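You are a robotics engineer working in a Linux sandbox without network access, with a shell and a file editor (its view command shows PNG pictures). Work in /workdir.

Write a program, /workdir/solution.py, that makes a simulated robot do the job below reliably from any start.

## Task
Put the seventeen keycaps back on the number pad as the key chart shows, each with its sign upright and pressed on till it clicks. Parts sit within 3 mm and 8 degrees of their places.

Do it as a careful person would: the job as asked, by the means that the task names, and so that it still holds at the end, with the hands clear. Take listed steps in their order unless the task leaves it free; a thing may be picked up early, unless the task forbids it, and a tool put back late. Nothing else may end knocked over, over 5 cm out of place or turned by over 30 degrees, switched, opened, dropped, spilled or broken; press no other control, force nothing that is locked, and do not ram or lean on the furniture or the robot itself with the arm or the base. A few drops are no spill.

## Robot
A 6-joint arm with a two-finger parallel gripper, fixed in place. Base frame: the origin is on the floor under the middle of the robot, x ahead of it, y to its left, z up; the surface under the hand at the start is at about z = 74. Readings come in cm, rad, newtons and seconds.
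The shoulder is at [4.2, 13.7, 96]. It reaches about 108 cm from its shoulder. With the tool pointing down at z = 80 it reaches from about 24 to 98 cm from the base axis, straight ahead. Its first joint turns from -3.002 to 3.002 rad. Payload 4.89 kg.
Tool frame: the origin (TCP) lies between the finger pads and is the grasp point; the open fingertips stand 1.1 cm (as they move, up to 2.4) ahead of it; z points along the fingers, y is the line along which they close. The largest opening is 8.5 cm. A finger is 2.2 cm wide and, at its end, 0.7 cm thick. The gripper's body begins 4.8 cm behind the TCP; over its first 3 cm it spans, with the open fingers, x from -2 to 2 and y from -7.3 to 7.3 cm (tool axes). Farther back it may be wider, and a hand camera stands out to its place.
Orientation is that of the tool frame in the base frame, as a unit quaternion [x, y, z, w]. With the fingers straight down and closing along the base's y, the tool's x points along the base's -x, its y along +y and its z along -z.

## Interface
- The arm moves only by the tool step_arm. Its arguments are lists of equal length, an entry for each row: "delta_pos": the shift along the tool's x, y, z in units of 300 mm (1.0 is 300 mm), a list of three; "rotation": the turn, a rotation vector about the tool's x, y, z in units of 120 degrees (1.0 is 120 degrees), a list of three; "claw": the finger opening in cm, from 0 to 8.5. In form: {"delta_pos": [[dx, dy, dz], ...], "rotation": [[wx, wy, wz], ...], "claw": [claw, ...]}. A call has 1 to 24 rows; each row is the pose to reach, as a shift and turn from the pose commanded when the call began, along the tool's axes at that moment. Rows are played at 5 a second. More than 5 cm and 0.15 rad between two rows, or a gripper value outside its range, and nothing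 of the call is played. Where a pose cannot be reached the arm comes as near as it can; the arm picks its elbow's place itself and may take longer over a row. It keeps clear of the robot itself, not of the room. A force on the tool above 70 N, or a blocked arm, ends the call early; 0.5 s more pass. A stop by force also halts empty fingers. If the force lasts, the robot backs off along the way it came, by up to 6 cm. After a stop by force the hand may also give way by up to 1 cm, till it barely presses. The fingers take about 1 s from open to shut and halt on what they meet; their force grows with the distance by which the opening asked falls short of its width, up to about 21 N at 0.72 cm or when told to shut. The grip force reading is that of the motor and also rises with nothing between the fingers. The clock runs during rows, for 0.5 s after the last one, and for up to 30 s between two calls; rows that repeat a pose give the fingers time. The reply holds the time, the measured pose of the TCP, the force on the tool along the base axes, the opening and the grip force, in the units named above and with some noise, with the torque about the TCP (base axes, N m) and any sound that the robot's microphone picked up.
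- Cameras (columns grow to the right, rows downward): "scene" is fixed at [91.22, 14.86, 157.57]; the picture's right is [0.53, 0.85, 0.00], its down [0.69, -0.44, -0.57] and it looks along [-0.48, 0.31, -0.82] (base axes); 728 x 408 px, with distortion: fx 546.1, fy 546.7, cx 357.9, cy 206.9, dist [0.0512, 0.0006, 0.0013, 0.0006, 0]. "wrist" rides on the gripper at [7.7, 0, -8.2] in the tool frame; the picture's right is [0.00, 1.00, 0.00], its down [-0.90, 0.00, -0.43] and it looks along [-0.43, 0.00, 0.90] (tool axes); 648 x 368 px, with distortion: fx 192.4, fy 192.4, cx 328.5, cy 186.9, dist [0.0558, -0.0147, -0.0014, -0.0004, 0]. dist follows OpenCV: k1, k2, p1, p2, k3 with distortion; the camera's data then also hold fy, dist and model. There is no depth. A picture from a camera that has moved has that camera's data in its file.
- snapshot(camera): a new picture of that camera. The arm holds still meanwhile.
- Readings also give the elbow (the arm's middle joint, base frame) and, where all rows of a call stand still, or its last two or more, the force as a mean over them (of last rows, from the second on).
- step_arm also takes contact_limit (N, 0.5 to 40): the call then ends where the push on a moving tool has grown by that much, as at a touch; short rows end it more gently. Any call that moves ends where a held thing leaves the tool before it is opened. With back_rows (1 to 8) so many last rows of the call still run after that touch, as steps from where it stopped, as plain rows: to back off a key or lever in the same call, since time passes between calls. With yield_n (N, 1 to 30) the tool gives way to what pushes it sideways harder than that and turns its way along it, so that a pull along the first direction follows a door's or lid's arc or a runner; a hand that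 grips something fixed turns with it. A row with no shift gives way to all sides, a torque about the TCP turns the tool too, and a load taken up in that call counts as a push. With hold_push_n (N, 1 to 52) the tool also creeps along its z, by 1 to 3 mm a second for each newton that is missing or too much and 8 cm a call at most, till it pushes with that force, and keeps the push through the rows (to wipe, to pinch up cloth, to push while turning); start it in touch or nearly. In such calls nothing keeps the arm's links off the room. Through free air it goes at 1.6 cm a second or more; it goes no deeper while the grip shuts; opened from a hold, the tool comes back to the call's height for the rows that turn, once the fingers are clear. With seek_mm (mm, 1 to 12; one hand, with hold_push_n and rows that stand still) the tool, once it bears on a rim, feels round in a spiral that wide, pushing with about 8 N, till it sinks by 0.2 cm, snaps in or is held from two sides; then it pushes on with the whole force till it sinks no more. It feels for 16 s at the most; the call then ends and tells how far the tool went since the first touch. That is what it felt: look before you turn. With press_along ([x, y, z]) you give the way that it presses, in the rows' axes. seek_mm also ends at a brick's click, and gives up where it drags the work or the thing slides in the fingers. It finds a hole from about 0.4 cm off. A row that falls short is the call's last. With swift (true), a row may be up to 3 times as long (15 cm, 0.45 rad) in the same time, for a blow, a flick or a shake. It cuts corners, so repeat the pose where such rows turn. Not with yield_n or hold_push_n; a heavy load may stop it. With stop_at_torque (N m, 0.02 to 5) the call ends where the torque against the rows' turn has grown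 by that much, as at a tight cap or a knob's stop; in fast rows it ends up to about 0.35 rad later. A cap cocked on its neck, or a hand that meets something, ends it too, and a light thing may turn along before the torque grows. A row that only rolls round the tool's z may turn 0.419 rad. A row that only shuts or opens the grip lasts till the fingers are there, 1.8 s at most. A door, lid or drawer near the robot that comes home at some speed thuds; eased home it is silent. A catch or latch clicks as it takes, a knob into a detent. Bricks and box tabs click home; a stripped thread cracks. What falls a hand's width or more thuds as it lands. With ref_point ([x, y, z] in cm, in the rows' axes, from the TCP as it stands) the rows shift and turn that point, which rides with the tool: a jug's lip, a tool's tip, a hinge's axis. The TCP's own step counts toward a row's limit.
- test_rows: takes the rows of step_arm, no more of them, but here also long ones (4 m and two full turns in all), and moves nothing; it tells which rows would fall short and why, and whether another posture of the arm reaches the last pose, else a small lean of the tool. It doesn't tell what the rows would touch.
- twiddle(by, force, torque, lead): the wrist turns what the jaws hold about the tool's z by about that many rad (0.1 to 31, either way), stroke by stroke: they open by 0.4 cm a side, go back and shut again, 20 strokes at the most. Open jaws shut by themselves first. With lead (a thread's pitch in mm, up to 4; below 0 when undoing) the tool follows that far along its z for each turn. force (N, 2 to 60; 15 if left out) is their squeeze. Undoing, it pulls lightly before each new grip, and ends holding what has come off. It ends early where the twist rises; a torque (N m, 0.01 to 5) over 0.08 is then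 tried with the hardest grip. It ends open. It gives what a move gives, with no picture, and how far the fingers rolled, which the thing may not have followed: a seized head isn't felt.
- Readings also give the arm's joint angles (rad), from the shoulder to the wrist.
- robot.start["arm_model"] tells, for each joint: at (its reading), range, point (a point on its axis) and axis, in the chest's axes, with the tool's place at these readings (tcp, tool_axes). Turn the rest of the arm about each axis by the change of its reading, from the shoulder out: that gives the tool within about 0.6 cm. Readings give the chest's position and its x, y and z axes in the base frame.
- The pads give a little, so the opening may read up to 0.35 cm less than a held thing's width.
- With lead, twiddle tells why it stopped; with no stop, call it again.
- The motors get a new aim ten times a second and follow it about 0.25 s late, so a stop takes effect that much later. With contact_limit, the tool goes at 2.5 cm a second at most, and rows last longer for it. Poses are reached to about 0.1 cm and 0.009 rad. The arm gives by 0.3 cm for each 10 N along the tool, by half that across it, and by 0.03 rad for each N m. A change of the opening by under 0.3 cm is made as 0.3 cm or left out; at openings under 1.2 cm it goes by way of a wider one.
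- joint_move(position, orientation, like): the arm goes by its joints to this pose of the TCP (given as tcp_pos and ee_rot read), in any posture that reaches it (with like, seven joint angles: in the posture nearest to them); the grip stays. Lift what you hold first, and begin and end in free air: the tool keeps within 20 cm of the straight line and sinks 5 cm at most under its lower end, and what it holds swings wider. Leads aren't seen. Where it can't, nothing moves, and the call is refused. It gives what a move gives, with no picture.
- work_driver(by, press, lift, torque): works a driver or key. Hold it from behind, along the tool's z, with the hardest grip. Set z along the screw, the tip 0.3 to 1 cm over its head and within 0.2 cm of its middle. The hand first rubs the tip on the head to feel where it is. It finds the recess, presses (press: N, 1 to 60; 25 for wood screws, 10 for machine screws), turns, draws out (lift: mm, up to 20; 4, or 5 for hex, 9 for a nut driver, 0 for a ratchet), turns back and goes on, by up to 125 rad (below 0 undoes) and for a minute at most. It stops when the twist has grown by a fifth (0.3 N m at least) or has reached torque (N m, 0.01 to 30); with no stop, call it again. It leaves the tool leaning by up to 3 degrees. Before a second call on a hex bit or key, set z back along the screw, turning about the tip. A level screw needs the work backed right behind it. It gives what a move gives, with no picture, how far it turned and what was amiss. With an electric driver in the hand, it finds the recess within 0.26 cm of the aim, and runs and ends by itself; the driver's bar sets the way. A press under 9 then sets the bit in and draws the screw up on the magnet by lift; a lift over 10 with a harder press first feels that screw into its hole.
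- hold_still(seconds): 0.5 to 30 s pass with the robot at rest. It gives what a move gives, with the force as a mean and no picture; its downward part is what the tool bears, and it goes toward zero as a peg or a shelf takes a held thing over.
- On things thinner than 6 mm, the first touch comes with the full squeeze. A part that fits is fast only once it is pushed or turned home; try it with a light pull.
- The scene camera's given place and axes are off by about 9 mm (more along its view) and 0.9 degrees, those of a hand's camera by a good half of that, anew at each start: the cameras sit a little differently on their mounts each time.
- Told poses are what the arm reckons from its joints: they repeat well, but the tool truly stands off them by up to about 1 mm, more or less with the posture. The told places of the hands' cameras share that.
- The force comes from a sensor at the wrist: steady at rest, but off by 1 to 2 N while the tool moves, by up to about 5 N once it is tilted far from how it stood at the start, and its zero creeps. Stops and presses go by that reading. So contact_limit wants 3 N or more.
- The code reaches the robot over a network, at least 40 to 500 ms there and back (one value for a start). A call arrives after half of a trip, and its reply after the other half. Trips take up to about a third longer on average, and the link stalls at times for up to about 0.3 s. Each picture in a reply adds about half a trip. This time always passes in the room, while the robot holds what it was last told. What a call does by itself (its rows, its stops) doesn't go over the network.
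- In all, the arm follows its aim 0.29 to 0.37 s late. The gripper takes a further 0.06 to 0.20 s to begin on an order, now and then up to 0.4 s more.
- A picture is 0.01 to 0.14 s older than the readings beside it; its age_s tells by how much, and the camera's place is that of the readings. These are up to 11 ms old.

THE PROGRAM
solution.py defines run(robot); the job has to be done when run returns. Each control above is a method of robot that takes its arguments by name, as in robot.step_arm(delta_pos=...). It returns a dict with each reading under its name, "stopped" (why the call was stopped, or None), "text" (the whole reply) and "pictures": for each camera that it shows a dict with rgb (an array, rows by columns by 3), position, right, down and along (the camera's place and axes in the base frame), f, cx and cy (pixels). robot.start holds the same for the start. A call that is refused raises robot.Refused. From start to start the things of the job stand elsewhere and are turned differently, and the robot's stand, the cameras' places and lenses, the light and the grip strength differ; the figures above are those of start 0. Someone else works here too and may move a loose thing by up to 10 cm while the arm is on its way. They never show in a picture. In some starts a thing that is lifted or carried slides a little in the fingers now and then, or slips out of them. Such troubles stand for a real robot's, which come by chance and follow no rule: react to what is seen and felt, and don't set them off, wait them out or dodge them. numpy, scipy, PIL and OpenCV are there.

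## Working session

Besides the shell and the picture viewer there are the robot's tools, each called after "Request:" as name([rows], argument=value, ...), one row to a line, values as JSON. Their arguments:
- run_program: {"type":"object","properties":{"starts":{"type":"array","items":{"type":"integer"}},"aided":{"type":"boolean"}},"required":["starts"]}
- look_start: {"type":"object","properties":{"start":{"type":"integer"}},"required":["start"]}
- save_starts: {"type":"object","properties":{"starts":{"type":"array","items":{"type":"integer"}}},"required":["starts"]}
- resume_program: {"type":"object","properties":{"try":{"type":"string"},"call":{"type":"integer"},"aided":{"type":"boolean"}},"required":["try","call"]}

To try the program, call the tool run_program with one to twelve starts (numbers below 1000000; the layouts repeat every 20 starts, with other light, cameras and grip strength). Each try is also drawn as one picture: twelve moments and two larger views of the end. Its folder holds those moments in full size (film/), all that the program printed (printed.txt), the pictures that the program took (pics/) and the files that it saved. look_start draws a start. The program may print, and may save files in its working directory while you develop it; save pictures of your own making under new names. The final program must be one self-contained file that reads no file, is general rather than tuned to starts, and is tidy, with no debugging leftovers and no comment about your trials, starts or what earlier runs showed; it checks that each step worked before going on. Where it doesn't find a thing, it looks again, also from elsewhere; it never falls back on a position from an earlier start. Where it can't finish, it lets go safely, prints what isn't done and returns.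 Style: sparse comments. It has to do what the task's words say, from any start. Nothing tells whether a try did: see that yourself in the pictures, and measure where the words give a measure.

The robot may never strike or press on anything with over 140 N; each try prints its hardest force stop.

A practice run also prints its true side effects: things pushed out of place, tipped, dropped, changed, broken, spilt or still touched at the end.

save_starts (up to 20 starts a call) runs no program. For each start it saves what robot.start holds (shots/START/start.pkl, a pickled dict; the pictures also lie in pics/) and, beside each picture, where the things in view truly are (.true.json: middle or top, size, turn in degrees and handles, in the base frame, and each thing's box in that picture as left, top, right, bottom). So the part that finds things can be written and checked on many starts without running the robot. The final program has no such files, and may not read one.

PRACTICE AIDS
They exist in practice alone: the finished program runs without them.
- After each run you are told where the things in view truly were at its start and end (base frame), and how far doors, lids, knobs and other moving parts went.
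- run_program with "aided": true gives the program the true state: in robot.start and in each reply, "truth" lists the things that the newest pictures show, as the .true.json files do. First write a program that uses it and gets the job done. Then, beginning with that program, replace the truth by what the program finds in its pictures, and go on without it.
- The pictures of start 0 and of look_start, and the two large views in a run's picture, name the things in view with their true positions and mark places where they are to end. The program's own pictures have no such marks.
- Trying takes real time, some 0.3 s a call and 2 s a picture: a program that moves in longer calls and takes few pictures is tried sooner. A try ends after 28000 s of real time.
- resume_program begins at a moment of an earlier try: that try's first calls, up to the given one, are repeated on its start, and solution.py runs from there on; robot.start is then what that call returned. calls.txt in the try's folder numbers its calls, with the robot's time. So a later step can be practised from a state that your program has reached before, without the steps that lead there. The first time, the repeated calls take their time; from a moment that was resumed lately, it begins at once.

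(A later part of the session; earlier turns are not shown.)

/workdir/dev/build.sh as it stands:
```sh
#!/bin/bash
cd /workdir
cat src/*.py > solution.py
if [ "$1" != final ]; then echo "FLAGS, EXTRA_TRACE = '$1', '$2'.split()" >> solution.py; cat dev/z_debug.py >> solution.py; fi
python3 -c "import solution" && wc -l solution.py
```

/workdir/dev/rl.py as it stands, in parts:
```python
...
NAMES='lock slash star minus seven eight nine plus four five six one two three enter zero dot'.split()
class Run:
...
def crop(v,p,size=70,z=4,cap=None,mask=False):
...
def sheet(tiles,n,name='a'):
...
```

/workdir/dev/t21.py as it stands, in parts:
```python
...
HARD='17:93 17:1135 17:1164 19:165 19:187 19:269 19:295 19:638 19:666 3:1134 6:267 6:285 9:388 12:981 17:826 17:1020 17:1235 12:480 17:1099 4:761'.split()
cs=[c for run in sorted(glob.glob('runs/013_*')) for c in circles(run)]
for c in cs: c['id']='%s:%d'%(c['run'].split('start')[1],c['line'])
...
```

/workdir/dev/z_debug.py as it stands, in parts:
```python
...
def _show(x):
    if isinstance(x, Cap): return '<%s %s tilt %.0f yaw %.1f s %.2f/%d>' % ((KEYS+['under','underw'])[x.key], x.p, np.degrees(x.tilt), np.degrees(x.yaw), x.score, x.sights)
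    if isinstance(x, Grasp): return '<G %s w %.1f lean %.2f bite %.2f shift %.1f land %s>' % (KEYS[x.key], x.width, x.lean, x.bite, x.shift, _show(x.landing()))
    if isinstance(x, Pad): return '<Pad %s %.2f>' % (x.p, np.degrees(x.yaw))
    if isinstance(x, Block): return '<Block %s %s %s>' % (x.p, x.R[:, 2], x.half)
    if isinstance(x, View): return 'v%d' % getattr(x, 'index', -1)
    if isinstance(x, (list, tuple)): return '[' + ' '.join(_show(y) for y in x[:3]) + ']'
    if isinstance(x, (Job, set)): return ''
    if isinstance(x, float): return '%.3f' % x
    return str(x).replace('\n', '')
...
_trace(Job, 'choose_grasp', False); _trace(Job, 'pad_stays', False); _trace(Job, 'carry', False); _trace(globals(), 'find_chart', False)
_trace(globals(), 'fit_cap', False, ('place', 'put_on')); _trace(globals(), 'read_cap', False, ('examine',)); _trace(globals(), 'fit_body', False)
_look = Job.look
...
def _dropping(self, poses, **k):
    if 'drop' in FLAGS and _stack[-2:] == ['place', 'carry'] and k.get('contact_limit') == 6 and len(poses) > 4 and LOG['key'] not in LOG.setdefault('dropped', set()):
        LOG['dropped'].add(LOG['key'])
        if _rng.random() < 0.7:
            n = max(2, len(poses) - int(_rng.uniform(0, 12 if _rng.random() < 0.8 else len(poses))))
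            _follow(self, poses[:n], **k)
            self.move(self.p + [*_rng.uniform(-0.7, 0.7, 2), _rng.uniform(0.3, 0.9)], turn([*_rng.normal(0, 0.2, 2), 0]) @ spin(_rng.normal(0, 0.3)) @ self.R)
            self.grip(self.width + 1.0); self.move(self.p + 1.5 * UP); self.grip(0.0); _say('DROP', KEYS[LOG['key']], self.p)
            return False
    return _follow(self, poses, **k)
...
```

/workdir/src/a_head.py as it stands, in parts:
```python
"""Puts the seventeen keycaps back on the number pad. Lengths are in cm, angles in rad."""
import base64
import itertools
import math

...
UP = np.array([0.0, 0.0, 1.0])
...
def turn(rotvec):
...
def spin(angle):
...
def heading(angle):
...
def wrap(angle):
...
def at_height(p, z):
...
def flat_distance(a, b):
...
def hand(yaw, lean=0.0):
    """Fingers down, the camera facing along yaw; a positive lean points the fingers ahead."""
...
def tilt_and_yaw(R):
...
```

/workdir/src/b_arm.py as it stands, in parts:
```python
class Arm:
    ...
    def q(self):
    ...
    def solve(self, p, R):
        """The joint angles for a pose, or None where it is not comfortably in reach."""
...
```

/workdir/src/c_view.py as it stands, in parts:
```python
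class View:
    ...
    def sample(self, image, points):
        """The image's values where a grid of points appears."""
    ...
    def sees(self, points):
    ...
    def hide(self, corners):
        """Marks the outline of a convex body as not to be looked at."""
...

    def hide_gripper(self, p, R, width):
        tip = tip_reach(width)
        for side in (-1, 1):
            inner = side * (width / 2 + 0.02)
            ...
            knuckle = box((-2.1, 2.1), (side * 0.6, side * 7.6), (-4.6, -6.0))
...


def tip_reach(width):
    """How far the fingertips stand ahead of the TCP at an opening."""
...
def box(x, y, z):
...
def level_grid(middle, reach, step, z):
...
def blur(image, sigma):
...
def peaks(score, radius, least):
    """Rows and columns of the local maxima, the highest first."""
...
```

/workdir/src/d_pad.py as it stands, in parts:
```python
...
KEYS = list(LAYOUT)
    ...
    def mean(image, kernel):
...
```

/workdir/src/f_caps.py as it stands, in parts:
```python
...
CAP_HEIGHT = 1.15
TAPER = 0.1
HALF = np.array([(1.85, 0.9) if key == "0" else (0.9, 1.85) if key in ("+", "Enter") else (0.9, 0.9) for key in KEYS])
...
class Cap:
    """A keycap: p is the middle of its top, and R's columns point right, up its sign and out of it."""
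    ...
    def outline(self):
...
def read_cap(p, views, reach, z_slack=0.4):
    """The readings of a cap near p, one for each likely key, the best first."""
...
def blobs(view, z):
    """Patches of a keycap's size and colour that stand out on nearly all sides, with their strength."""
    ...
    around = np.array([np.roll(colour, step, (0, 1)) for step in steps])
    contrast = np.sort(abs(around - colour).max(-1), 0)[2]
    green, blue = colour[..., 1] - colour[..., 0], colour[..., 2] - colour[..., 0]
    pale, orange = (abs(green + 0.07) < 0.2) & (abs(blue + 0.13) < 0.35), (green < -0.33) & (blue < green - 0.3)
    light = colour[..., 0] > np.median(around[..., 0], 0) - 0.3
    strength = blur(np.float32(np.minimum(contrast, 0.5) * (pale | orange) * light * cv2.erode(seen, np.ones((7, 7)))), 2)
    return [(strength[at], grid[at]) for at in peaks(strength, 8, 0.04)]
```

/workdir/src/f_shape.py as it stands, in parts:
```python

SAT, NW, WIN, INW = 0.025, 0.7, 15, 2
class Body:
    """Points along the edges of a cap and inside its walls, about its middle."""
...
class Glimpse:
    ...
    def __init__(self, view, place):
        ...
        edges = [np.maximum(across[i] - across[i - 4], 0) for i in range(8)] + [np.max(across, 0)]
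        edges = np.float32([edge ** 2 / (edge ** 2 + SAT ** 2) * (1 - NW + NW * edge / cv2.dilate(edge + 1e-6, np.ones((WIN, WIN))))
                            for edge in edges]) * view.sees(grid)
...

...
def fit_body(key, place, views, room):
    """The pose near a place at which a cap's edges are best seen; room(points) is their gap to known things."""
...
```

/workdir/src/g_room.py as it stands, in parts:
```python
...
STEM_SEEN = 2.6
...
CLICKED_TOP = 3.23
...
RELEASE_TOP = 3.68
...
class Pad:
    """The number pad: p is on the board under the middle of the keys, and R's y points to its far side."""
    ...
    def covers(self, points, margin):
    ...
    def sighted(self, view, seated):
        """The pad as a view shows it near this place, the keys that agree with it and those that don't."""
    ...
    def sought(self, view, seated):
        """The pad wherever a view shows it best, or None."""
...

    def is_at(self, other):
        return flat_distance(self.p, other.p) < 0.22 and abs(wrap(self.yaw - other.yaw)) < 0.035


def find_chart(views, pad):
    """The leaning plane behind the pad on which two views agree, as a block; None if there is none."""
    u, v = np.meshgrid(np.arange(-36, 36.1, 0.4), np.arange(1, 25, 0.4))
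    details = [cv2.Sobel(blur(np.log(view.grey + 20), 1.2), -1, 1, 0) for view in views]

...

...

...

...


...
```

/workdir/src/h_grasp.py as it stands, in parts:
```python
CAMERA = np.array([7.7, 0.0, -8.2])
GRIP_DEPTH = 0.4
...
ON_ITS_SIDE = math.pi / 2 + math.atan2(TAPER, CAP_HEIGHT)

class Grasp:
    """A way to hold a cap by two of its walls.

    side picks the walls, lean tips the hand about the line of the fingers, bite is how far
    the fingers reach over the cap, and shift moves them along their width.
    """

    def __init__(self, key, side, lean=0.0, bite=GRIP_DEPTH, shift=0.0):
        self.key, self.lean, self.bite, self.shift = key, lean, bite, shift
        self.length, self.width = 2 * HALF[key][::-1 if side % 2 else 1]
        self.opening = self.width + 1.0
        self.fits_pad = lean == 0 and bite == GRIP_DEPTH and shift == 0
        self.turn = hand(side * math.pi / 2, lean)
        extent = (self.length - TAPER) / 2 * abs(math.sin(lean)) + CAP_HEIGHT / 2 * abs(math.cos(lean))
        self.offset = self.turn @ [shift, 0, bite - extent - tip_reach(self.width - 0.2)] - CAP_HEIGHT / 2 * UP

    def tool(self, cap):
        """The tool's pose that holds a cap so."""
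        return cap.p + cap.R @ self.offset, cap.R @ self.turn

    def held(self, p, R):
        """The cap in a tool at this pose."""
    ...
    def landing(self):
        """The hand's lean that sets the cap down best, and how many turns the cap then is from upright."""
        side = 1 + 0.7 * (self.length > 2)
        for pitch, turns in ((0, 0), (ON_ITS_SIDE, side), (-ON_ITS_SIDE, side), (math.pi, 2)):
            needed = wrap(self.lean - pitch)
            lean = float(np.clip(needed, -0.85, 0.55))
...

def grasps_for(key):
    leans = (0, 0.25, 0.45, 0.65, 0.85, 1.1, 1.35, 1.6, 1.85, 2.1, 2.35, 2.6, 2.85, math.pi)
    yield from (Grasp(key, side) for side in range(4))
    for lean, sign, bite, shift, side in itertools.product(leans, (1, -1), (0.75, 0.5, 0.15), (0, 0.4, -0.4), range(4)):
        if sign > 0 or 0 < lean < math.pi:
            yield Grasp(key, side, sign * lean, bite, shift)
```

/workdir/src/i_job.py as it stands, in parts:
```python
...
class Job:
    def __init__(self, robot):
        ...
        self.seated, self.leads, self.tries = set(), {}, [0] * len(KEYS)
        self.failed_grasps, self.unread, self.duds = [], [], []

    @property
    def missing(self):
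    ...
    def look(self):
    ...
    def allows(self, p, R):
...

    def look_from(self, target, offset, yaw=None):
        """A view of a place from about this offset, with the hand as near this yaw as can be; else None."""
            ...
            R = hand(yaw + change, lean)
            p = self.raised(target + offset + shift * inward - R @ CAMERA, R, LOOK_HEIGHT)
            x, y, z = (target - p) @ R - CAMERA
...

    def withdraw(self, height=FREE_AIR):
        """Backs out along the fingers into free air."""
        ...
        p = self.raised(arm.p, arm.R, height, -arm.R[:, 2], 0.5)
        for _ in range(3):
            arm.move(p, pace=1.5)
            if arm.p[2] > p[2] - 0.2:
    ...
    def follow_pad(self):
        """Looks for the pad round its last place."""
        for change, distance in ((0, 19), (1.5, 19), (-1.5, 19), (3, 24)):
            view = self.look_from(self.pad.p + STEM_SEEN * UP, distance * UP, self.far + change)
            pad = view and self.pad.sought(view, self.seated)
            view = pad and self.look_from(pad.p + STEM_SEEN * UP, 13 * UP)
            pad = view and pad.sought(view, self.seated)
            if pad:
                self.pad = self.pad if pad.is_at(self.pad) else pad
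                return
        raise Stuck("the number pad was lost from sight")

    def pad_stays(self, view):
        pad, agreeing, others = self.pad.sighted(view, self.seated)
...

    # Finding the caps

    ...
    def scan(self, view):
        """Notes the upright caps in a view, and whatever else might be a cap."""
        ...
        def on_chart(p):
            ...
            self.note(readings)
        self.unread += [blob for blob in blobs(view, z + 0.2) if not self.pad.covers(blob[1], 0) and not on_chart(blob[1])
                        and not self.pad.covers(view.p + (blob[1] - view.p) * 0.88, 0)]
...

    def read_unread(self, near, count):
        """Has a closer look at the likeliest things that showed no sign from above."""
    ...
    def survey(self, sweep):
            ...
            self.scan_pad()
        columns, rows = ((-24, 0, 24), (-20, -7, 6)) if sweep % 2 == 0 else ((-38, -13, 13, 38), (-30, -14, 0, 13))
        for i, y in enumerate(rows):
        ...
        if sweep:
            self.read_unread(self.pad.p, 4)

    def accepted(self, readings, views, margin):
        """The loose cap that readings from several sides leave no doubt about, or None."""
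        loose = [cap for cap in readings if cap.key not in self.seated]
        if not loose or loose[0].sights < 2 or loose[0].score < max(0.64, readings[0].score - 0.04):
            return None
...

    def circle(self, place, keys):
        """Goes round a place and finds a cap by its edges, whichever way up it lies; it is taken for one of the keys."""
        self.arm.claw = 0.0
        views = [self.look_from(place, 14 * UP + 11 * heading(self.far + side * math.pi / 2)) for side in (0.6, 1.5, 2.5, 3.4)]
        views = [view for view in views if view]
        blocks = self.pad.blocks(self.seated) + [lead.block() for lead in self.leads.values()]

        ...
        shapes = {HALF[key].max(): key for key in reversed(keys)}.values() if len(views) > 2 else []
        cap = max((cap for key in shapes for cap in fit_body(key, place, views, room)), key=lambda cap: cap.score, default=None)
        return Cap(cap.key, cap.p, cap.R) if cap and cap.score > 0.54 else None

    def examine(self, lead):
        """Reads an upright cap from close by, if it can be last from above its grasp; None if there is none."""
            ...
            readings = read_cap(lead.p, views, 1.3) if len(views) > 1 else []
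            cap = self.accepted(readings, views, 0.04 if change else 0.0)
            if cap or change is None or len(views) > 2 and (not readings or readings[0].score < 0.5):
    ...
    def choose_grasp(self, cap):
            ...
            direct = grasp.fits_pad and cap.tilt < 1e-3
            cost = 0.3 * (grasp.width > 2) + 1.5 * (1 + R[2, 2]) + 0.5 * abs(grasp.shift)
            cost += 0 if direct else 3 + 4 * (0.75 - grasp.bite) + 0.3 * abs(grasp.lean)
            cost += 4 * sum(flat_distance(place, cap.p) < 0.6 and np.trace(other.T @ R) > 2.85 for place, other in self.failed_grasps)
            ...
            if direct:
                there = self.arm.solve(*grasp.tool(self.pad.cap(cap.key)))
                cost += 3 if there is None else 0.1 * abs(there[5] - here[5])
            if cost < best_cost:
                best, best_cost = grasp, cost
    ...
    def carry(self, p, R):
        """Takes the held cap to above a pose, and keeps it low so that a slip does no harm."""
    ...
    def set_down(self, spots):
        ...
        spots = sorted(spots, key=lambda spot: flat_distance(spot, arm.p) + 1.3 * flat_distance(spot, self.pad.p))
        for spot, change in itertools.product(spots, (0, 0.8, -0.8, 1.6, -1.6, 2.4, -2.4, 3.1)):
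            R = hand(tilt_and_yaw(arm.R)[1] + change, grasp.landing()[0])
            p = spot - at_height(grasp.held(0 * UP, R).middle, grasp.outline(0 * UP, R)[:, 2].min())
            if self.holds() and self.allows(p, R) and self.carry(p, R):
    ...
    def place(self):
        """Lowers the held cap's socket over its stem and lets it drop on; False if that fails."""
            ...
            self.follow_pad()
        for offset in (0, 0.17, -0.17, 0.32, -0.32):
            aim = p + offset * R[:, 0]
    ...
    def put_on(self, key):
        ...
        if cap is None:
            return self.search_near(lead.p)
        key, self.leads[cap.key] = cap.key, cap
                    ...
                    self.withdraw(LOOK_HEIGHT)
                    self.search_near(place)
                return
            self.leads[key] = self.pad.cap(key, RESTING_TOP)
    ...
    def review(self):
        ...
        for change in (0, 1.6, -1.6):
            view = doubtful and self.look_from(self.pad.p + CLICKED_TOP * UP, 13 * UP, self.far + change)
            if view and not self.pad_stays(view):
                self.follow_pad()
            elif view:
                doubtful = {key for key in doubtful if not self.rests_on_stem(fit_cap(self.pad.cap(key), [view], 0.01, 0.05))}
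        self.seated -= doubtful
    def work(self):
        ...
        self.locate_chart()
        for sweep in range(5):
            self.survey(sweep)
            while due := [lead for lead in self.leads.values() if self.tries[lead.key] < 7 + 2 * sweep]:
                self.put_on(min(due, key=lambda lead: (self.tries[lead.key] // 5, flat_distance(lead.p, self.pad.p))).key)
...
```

View /workdir/v/a.png

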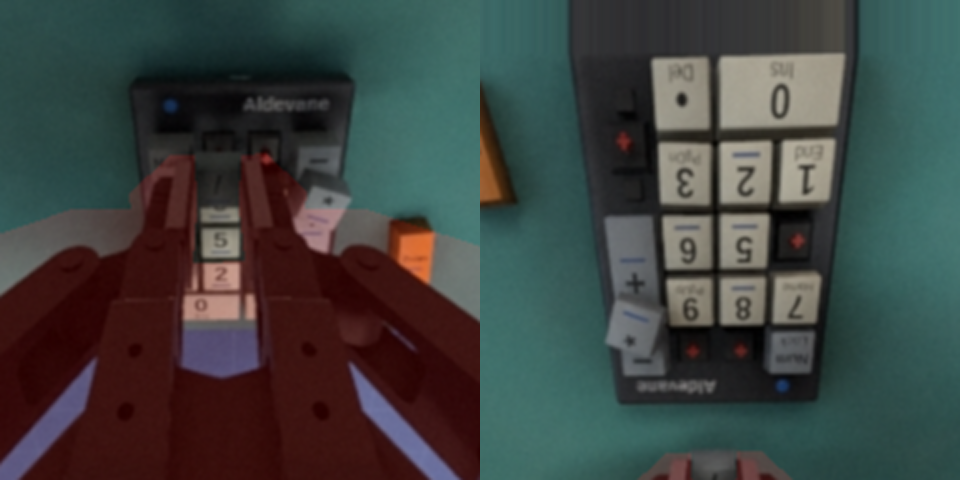

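```bash
cd /workdir && cat > dev/ed.py <<'E'
def sub(f,a,b):
    f='/workdir/'+f; s=open(f).read(); assert s.count(a)==1,(f,a,s.count(a)); open(f,'w').write(s.replace(a,b))
def cut(f,a,b,new=''):
    f='/workdir/'+f; s=open(f).read(); i=s.index(a); j=s.index(b,i) if b else len(s); open(f,'w').write(s[:i]+new+s[j:])
E
python3 - <<'E'
exec(open('/workdir/dev/ed.py').read())
f='src/f_shape.py'
sub(f,'SAT, NW, WIN, INW = 0.025, 0.7, 15, 2\n','')
sub(f,'SAT ** 2) * (1 - NW + NW * edge / cv2.dilate(edge + 1e-6, np.ones((WIN, WIN))))','0.025 ** 2) * (0.3 + 0.7 * edge / cv2.dilate(edge + 1e-6, np.ones((15, 15))))')
sub(f,'-INW *','-2 *')
sub('src/a_head.py','import base64\n','import base64\nimport copy\n')
f='src/c_view.py'
sub(f,'    def hide_gripper(','''    def without(self, caps):
        view = copy.copy(self)
        view.clear = self.clear.copy()
        for cap in caps:
            view.hide(cap.middle + 1.1 * (cap.outline() - cap.middle))
        return view

    def hide_gripper(''')
f='src/f_caps.py'
sub(f,'''    contrast = np.sort(abs(around - colour).max(-1), 0)[2]
''','''    hidden = np.array([np.roll(seen, step, (0, 1)) == 0 for step in steps])
    contrast = np.sort(np.maximum(abs(around - colour).max(-1), hidden), 0)[2] * (hidden.sum(0) < 6)
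''')
sub(f,'light * cv2.erode(seen, np.ones((7, 7)))), 2)','light * seen), 2)')
f='src/g_room.py'
sub(f,'''    def is_at(self, other):
        return flat_distance(self.p, other.p) < 0.22 and abs(wrap(self.yaw - other.yaw)) < 0.035
''','''    def is_at(self, other, keys):
        return all(flat_distance(self.spot(key, 0), other.spot(key, 0)) < 0.14 for key in keys)

    def strays(self, view, seated):
        """Places where something lies on the pad that is not a seated cap, with their strength."""
        covered = [self.spot(key, CLICKED_TOP + (key in seated)) for key in self.sighted(view, seated)[2]]
        found = [(0.45, np.mean([other for other in covered if flat_distance(p, other) < 2.9], 0)) for p in covered]
        grid = level_grid(self.p, 8, 0.15, self.p[2] + CLICKED_TOP)
        free = self.covers(grid, 0.3) & view.without(self.cap(key) for key in seated).sees(grid)
        red, green, _ = np.moveaxis(view.sample(view.rgb, grid) + 6, -1, 0)
        light = blur(np.float32(free & (green > 1.5 * np.percentile(green[free], 30)) & (red > 0.8 * green)), 3) if free.any() else 0 * red
        return found + [(0.7 * light[at], grid[at]) for at in peaks(light, 12, 0.55)]
''')
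f='src/h_grasp.py'
cut(f,'class Grasp:','    def tool(','''class Grasp:
    """A way to hold a cap: sides 0 to 3 take it by two walls, 4 to 7 by its top and its foot.

    lean tips the hand about the line of the fingers, bite is how far the fingers reach over the cap,
    shift moves them along their width, and play is how much wider than the cap they open.
    """

    def __init__(self, key, side, lean=0.0, bite=GRIP_DEPTH, shift=0.0, play=1.0):
        self.key, self.lean, self.bite, self.shift, self.play = key, lean, bite, shift, play
        self.by_walls = side < 4
        frame = spin(side * math.pi / 2) @ turn([0 if self.by_walls else math.pi / 2, 0, 0])
        self.length, self.width, height = np.r_[2 * HALF[key], CAP_HEIGHT] @ abs(frame)
        self.opening = self.width + play
        self.fits_pad = self.by_walls and lean == 0 and bite == GRIP_DEPTH and shift == 0
        self.turn = frame @ hand(0, lean)
        extent = (self.length - TAPER) / 2 * abs(math.sin(lean)) + height / 2 * abs(math.cos(lean))
        self.offset = self.turn @ [shift, 0, bite - extent - tip_reach(self.width - 0.2)] - CAP_HEIGHT / 2 * UP

''')
sub(f,'''        for pitch, turns in ((0, 0), (ON_ITS_SIDE, side), (-ON_ITS_SIDE, side), (math.pi, 2)):
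''','''        for pitch, turns in ((0, 0), (ON_ITS_SIDE, side), (-ON_ITS_SIDE, side), (math.pi, 2)) if self.by_walls else ((0, 1.2),):
''')
cut(f,'def grasps_for',None,'''def grasps_for(key):
    leans = (0, 0.25, 0.45, 0.65, 0.85, 1.1, 1.35, 1.6, 1.85, 2.1, 2.35, 2.6, 2.85, math.pi)
    yield from (Grasp(key, side, play=play) for play in (1.0, 0.55) for side in range(4))
    for lean, sign, side in itertools.product(leans, (1, -1), range(8)):
        if (sign > 0 or 0 < lean < math.pi) and (side < 4 or lean < 0.7):
            yield from (Grasp(key, side, sign * lean, *way) for way in itertools.product((0.75, 0.5, 0.2), (0, 0.4, -0.4), (1.0, 0.55)))


GRASPS = [list(grasps_for(key)) if max(HALF[key]) > 1 or key == 0 else None for key in range(len(KEYS))]
''')
cut(f,'\n\nGRASPS = ',None,'')
f='src/i_job.py'
sub(f,'''        self.failed_grasps, self.unread, self.duds = [], [], []
''','''        self.failed_grasps, self.unread, self.duds = [], [], []
        self.sweep = self.rounds = 0
''')
sub(f,'''                self.pad = self.pad if pad.is_at(self.pad) else pad
                return
''','''                moved, self.pad = not pad.is_at(self.pad, range(len(KEYS))), pad
                return moved
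''')
sub(f,'"""Looks for the pad round its last place."""','"""Finds the pad anew round its last place; True if it has moved."""')
cut(f,'    def pad_stays','    # Finding the caps','''    def pad_stays(self, view, keys=range(len(KEYS))):
        pad, agreeing, others = self.pad.sighted(view, self.seated)
        if len(others) > 0.2 * len(agreeing) + 1:
            pad = self.pad.sought(view, self.seated)
        return pad is not None and pad.is_at(self.pad, keys)

''')
cut(f,'        self.unread += [blob for blob in blobs','    def read_unread','''        rest = view.without(self.leads.values())
        rest.hide(self.pad.p + box((-4.3, 4.3), (-5.4, 6.6), (0, CLICKED_TOP - 0.6)) @ self.pad.R.T)
        self.unread += [blob for blob in blobs(rest, z + 0.2) if not on_chart(blob[1])]

    def scan_pad(self):
        view = self.look_from(self.pad.p + STEM_SEEN * UP, 14 * UP)
        if view and not self.pad_stays(view):
            self.follow_pad()
            view = self.look()
        if view:
            self.unread += self.pad.strays(view.without(self.leads.values()), self.seated)

''')
cut(f,'    def read_unread','        columns, rows = ','''    def read_unread(self, near, count, wanted):
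        """Has a closer look at the likeliest things that showed no sign from above, till the wanted keys are found."""
        things, self.unread, visited = self.unread, [], []
        for _, p in sorted(things, key=lambda thing: 0.008 * flat_distance(thing[1], near) - thing[0]):
            wanted = [key for key in wanted if key in self.unfound]
            known = visited + self.duds + [lead.middle for lead in self.leads.values()]
            if wanted and len(visited) < count and all(flat_distance(p, other) > 1.3 for other in known):
                visited.append(p)
                cap = self.circle(p, wanted + self.unfound)
                if cap:
                    self.leads[cap.key] = cap
                elif not self.pad.covers(p, 1):
                    self.duds.append(p)

    def search_near(self, place, key):
        """Looks round the place where a cap was lost."""
        self.arm.claw, self.unread = 0.0, []
        for change in (0, 2.6):
            view = self.look_from(at_height(place, self.pad.p[2] + 1), 18 * UP, tilt_and_yaw(self.arm.R)[1] + change)
            if view:
                self.scan(view)
            if key in self.leads:
                return
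        if self.pad.covers(place, 6):
            self.scan_pad()
        self.read_unread(place, 3, [key])

    def survey(self):
        """Looks over the table round the pad, farther out and from other sides in later sweeps."""
        self.arm.claw, self.unread, sweep = 0.0, [], self.sweep
        self.duds = self.duds if sweep % 3 else []
        if sweep:
            self.scan_pad()
''')
sub(f,'self.read_unread(self.pad.p, 4)','self.read_unread(self.pad.p, 5, self.unfound)')
sub(f,'def accepted(self, readings, views, margin):','def accepted(self, readings, views, least, margin):')
sub(f,'max(0.64, readings','max(least, readings')
sub(f,'self.accepted(readings, views, 0.04 if change else 0.0)','self.accepted(readings, views, 0.64, 0.04 if change else 0.0)')
cut(f,'    def circle','        views = [view for view in views if view]','''    def circle(self, place, keys):
        """Goes round a place to find a cap that lies any way up; if no sign shows, it is taken for one of the keys."""
        self.arm.claw, self.rounds = 0.0, self.rounds + 1
        first = self.far + 0.3 + 0.45 * (self.rounds % 3)
        views = [self.look_from(place, 14 * UP + 11 * heading(first + 1.55 * side)) for side in range(4)]
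''')
cut(f,'        cap = max((cap for key in shapes','    def examine','''        body = max((cap for key in shapes for cap in fit_body(key, place, views, room)), key=lambda cap: cap.score, default=None)
        if body is None or body.score < 0.49 - 0.025 * self.sweep:
            return self.accepted(read_cap(place, views, 2.4, 1.0), views, 0.75, 0.04)
        named = body.tilt < 0.6 and self.accepted(read_cap(body.p, views, 0.4), views, 0.7, 0.04)
        return named or Cap(body.key, body.p, body.R)

''')
sub(f,'''            cost = 0.3 * (grasp.width > 2) + 1.5 * (1 + R[2, 2]) + 0.5 * abs(grasp.shift)
''','''            cost = 0.3 * (grasp.width > 2) + 1.5 * (1 + R[2, 2]) + 0.5 * abs(grasp.shift) + 1.2 * (1 - grasp.play)
''')
sub(f,'''                there = self.arm.solve(*grasp.tool(self.pad.cap(cap.key)))
                cost += 3 if there is None else 0.1 * abs(there[5] - here[5])
''','''                p, R = grasp.tool(self.pad.cap(cap.key))
                there = self.arm.solve(p, R)
                cost += 3 if there is None else 0.1 * abs(there[5] - here[5]) + 0.07 * (5 + R[:, 0] @ (p - self.pad.p))
''')
cut(f,'        for spot, change in itertools.product(spots','            p = spot - at_height','''        hands = [hand(tilt_and_yaw(arm.R)[1] + change, grasp.landing()[0]) for change in (0, 0.8, -0.8, 1.6, -1.6, 2.4, -2.4, 3.1)]
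        # A cap that lands on its side is to face away from the chart, where the hand has room to right it.
        hands.sort(key=lambda R: round(1.5 * grasp.held(0 * UP, R).R[:, 2] @ heading(self.far)))
        for R, spot in itertools.product(hands, spots[:3]):
''')
cut(f,'''        for _ in range(3):
            p, R = grasp.tool(self.pad.cap(grasp.key, RELEASE_TOP))''','        for offset in (0, 0.17','''        moved = True
        for _ in range(4):
            p, R = grasp.tool(self.pad.cap(grasp.key, RELEASE_TOP))
            if not self.allows(p, R) or not self.carry(p, R):
                return False
            if not moved or self.pad_stays(self.look(), [grasp.key]):
                break
            moved = self.follow_pad()
''')
sub(f,'return self.search_near(lead.p)','return self.search_near(lead.p, key)')
sub(f,'self.search_near(place)\n','self.search_near(place, key)\n')
sub(f,'''        for sweep in range(5):
            self.survey(sweep)
''','''        for self.sweep in range(6):
            self.survey()
''')
sub(f,'7 + 2 * sweep]','7 + 2 * self.sweep]')
sub('dev/z_debug.py',"> 2600","> 3400")
sub('dev/z_debug.py',"'<G %s w %.1f lean","'<G %s w %.2f lean")
sub('dev/z_debug.py',"(KEYS[x.key], x.width,","(KEYS[x.key], x.opening,")
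sub('dev/z_debug.py',"('examine',)); _trace","('examine', 'circle')); _trace")
E
dev/build.sh drop; cat > dev/t26.py <<'E'
exec(open('dev/rl.py').read())
t=time.time(); n=len(list(grasps_for(0))); print(n,time.time()-t)
for s,i,p in ((6,207,[54.4,-68.7,75.3]),(12,157,[12,78.3,78]),(19,248,[45.2,54.6,77.2]),(4,134,[50.5,61,75.3]),(12,75,[7.3,77.4,75.1]),(3,211,[53,63.5,78.3])):
    r=Run('013_start%d'%s); p=np.array(p); m=r.meta[i]; pad=Pad(*m['pad']); v=r.view(i)
    print(s,m['tag'][-1],[(round(float(a),2),round(flat_distance(q,p),1)) for a,q in pad.strays(v,m['seated'])] if m['tag'][-1]=='scan_pad' else '')
    rest=v.without([Cap(13,np.array([54.04,-66.47,75.6]),spin(2.0))]); rest.hide(pad.p + box((-4.3, 4.3), (-5.4, 6.6), (0, CLICKED_TOP - 0.6)) @ pad.R.T)
    print('   blobs',[(round(float(a),2),round(flat_distance(q,p),1)) for a,q in blobs(rest,75.7) if flat_distance(q,p)<12])
E
python3 dev/t26.py
```

```text
1625 solution.py
2384 0.5583293437957764
6 search_near 
   blobs [(0.37, 7.4), (0.28, 0.2), (0.09, 11.8), (0.07, 4.9)]
12 scan_pad [(0.42, 0.3)]
   blobs []
19 scan_pad [(0.45, 0.8), (0.54, 0.4)]
   blobs []
4 scan_pad [(0.63, 11.9)]
   blobs []
12 scan_pad []
   blobs [(0.2, 0.3)]
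3 scan_pad [(0.45, 1.1)]
   blobs []
```

```bash
cd /workdir && cat > dev/t26.py <<'E'
exec(open('dev/rl.py').read())
n=0; tiles=[]
for run in sorted(glob.glob('runs/013_*')):
    r=Run(run[5:])
    for i,m in enumerate(r.meta):
        if m['tag'] and m['tag'][-1] in('scan_pad','review'):
            pad=Pad(*m['pad']); v=r.view(i); n+=1
            loose=[np.array(t['centre']) for t in m['truth'] if 'keycap' in t['name'] and NAMES.index(t['name'].split()[0]) not in m['seated']]
            on=[p for p in loose if pad.covers(p,0) and p[2]>76]; c=pad.strays(v,m['seated'])
            false=[(round(float(a),2),q) for a,q in c if all(flat_distance(p,q)>2 for p in loose)]; miss=[p for p in on if all(flat_distance(p,q)>1.6 for a,q in c)]
            if false or miss:
                print(run[9:],i,'false',[(a,q.round(1)[:2]) for a,q in false[:2]],'miss',miss); tiles.append(crop(v,(miss+[q for a,q in false])[0],100,2))
print(n); sheet(tiles[:18],6)
E
python3 dev/t26.py
```

```text
start12 125 false [(0.54, array([18.3, 77.5]))] miss []
start17 27 false [(0.53, array([58.2, 54.8]))] miss []
start17 41 false [(0.56, array([52.1, 51.9])), (0.55, array([58.1, 51.8]))] miss []
start17 108 false [(0.55, array([58.4, 55.1]))] miss []
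start17 167 false [(0.58, array([58.6, 55.2]))] miss []
start17 247 false [(0.62, array([58.4, 51.9]))] miss []
start17 282 false [(0.43, array([58.9, 54. ]))] miss []
start19 23 false [(0.56, array([48.5, 50.1])), (0.53, array([48.5, 53. ]))] miss []
start19 52 false [(0.52, array([44.7, 46.7]))] miss []
start19 87 false [(0.48, array([48.3, 50.3]))] miss []
start19 143 false [(0.54, array([44.6, 46.7]))] miss []
start19 209 false [(0.58, array([44.6, 46.7]))] miss [array([47.8, 57. , 76.6])]
start19 248 false [] miss [array([47.8, 56.9, 76.6]), array([44.9, 56.7, 76.8])]
start19 264 false [] miss [array([47.8, 57. , 76.6])]
start2 68 false [(0.41, array([46.7, 48.7]))] miss []
start3 47 false [(0.62, array([53. , 56.7]))] miss []
start3 86 false [(0.4, array([52.4, 56.6]))] miss []
start3 109 false [(0.63, array([53.3, 56.9])), (0.4, array([49.4, 56.6]))] miss []
start3 143 false [(0.55, array([53.4, 56.9])), (0.51, array([49.2, 56.7]))] miss []
start3 173 false [(0.45, array([49.4, 56.7]))] miss []
start4 23 false [(0.59, array([43.3, 51.8])), (0.55, array([43.4, 54.7]))] miss []
start4 134 false [(0.63, array([43. , 51.8]))] miss []
start4 156 false [(0.45, array([41., 52.]))] miss []
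start6 30 false [(0.65, array([ 45.4, -61.9])), (0.63, array([ 47.8, -61.8]))] miss []
start6 44 false [(0.52, array([ 41.8, -64.9]))] miss []
start6 73 false [(0.6, array([ 42.1, -65.2]))] miss []
start6 187 false [(0.43, array([ 45.1, -64. ]))] miss []
start9 71 false [(0.41, array([16.5, 71.7]))] miss []
start9 88 false [(0.66, array([20.5, 75.7])), (0.54, array([23.4, 72.9]))] miss []
start9 127 false [(0.5, array([23.4, 67. ]))] miss []
62
```

View /workdir/v/a.png

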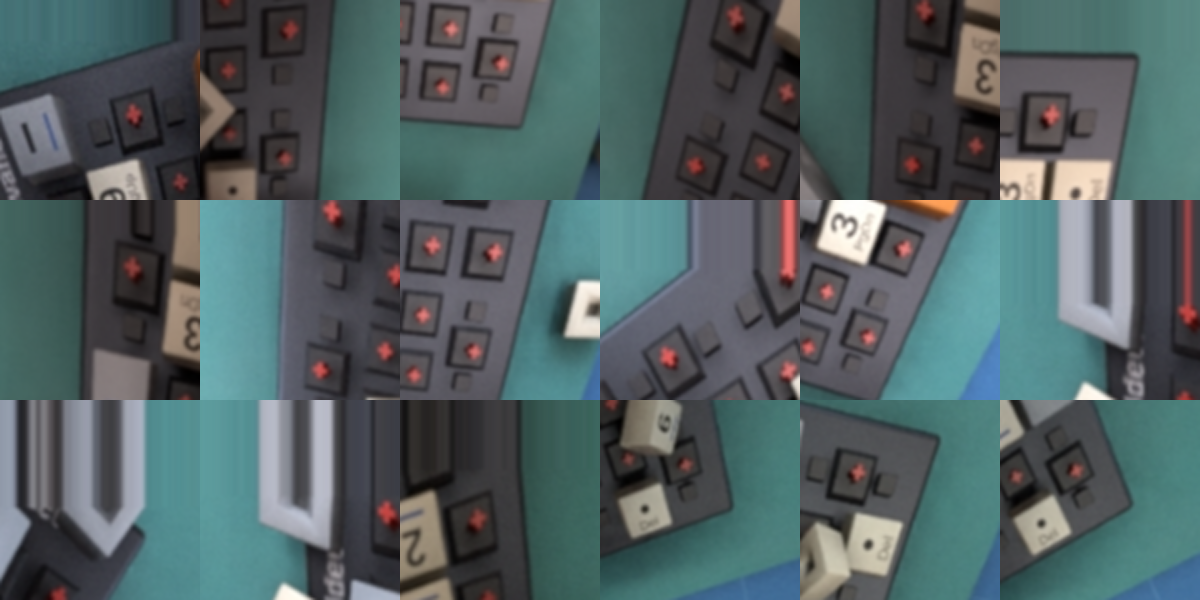

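```bash
cd /workdir && python3 - <<'E'
exec(open('/workdir/dev/ed.py').read())
sub('src/g_room.py','green > 1.5 * np.percentile(green[free], 30)','green > 1.85 * np.percentile(green[free], 45)')
f='src/i_job.py'
sub(f,'def look_from(self, target, offset, yaw=None):','def look_from(self, target, offset, yaw=None, back=0.0):')
sub(f,'target + offset + shift * inward - R @ CAMERA','target + offset + shift * inward - back * heading(yaw + change) - R @ CAMERA')
sub(f,'    def withdraw(','''    def look_at_pad(self, pad, distance, yaw=None):
        return self.look_from(pad.p + STEM_SEEN * UP, distance * UP, yaw, 0.19 * distance)

    def withdraw(''')
sub(f,'self.look_from(self.pad.p + STEM_SEEN * UP, distance * UP, self.far + change)','self.look_at_pad(self.pad, distance, self.far + change)')
sub(f,'self.look_from(pad.p + STEM_SEEN * UP, 13 * UP)','self.look_at_pad(pad, 13)')
sub(f,'self.look_from(self.pad.p + STEM_SEEN * UP, 14 * UP)','self.look_at_pad(self.pad, 15)')
sub(f,'self.look_from(self.pad.p + CLICKED_TOP * UP, 13 * UP, self.far + change)','self.look_at_pad(self.pad, 13, self.far + change)')
sub(f,'''            elif view:
                doubtful = {key''','''                view = self.look()
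            if view:
                doubtful = {key''')
E
python3 dev/t26.py; dev/build.sh drop
```

```text
start12 157 false [] miss [array([12. , 78.3, 78. ])]
start17 247 false [] miss [array([55. , 56.6, 77.2])]
start17 262 false [] miss [array([55. , 56.6, 77.2])]
start17 282 false [] miss [array([55. , 56.6, 77.2])]
start17 298 false [] miss [array([55. , 56.6, 77.2])]
start19 209 false [] miss [array([47.8, 57. , 76.6])]
start19 248 false [] miss [array([47.8, 56.9, 76.6]), array([44.9, 56.7, 76.8])]
start19 264 false [] miss [array([47.8, 57. , 76.6])]
start4 156 false [(0.45, array([41., 52.]))] miss []
start6 30 false [(0.58, array([ 45.3, -61.8])), (0.53, array([ 48. , -61.6]))] miss []
62
1629 solution.py
```

```bash
cd /workdir && python3 - <<'E'
exec(open('/workdir/dev/ed.py').read())
cut('src/g_room.py','        light = blur(','\n\ndef find_chart','''        lighter = np.clip((green / (np.median(green[free]) if free.any() else 1) - 1.15) / 0.9, 0, 1)
        light = blur(np.float32(lighter * free * (red > 0.8 * green)), 3)
        return found + [(0.7 * light[at], grid[at]) for at in peaks(light, 12, 0.25)]
''')
E
python3 dev/t26.py | cut -c1-120; dev/build.sh drop
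```

```text
start12 125 false [(0.24, array([16.4, 80.8]))] miss []
start12 157 false [] miss [array([12. , 78.3, 78. ])]
start17 108 false [(0.24, array([57.5, 60.8]))] miss []
start17 151 false [(0.26, array([56.3, 60.9]))] miss []
start17 167 false [(0.26, array([56.3, 60.9]))] miss []
start17 282 false [(0.27, array([56.3, 60.9]))] miss []
start17 298 false [(0.22, array([56.3, 60.9]))] miss []
start19 23 false [(0.27, array([46.2, 55.8]))] miss []
start19 209 false [] miss [array([47.8, 57. , 76.6])]
start19 248 false [] miss [array([44.9, 56.7, 76.8])]
start19 264 false [] miss [array([47.8, 57. , 76.6])]
start2 68 false [(0.22, array([51. , 55.8]))] miss []
start3 47 false [(0.28, array([53.1, 56.7]))] miss []
start3 109 false [(0.19, array([52.2, 56.7]))] miss []
start3 193 false [(0.2, array([51., 66.]))] miss []
start4 56 false [(0.24, array([41. , 60.8]))] miss []
start4 84 false [(0.26, array([41. , 60.8]))] miss []
start4 156 false [(0.45, array([41., 52.]))] miss []
start6 30 false [(0.59, array([ 45.3, -61.8]))] miss []
start6 102 false [(0.24, array([ 43.9, -70.8]))] miss []
start9 88 false [(0.38, array([21.1, 75.9]))] miss []
start9 127 false [(0.21, array([23.4, 67.2]))] miss []
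start9 190 false [(0.2, array([21.3, 75.9]))] miss []
62
1630 solution.py
```

```bash
cd /workdir && sed -i 's/np.median(green\[free\]) if free.any()/np.percentile(green[free], 40) if free.any()/' src/g_room.py && sed -i 's/_rng.random() < 0.7:/_rng.random() < 0.6:/' dev/z_debug.py && dev/build.sh drop
```

```text
1630 solution.py
```

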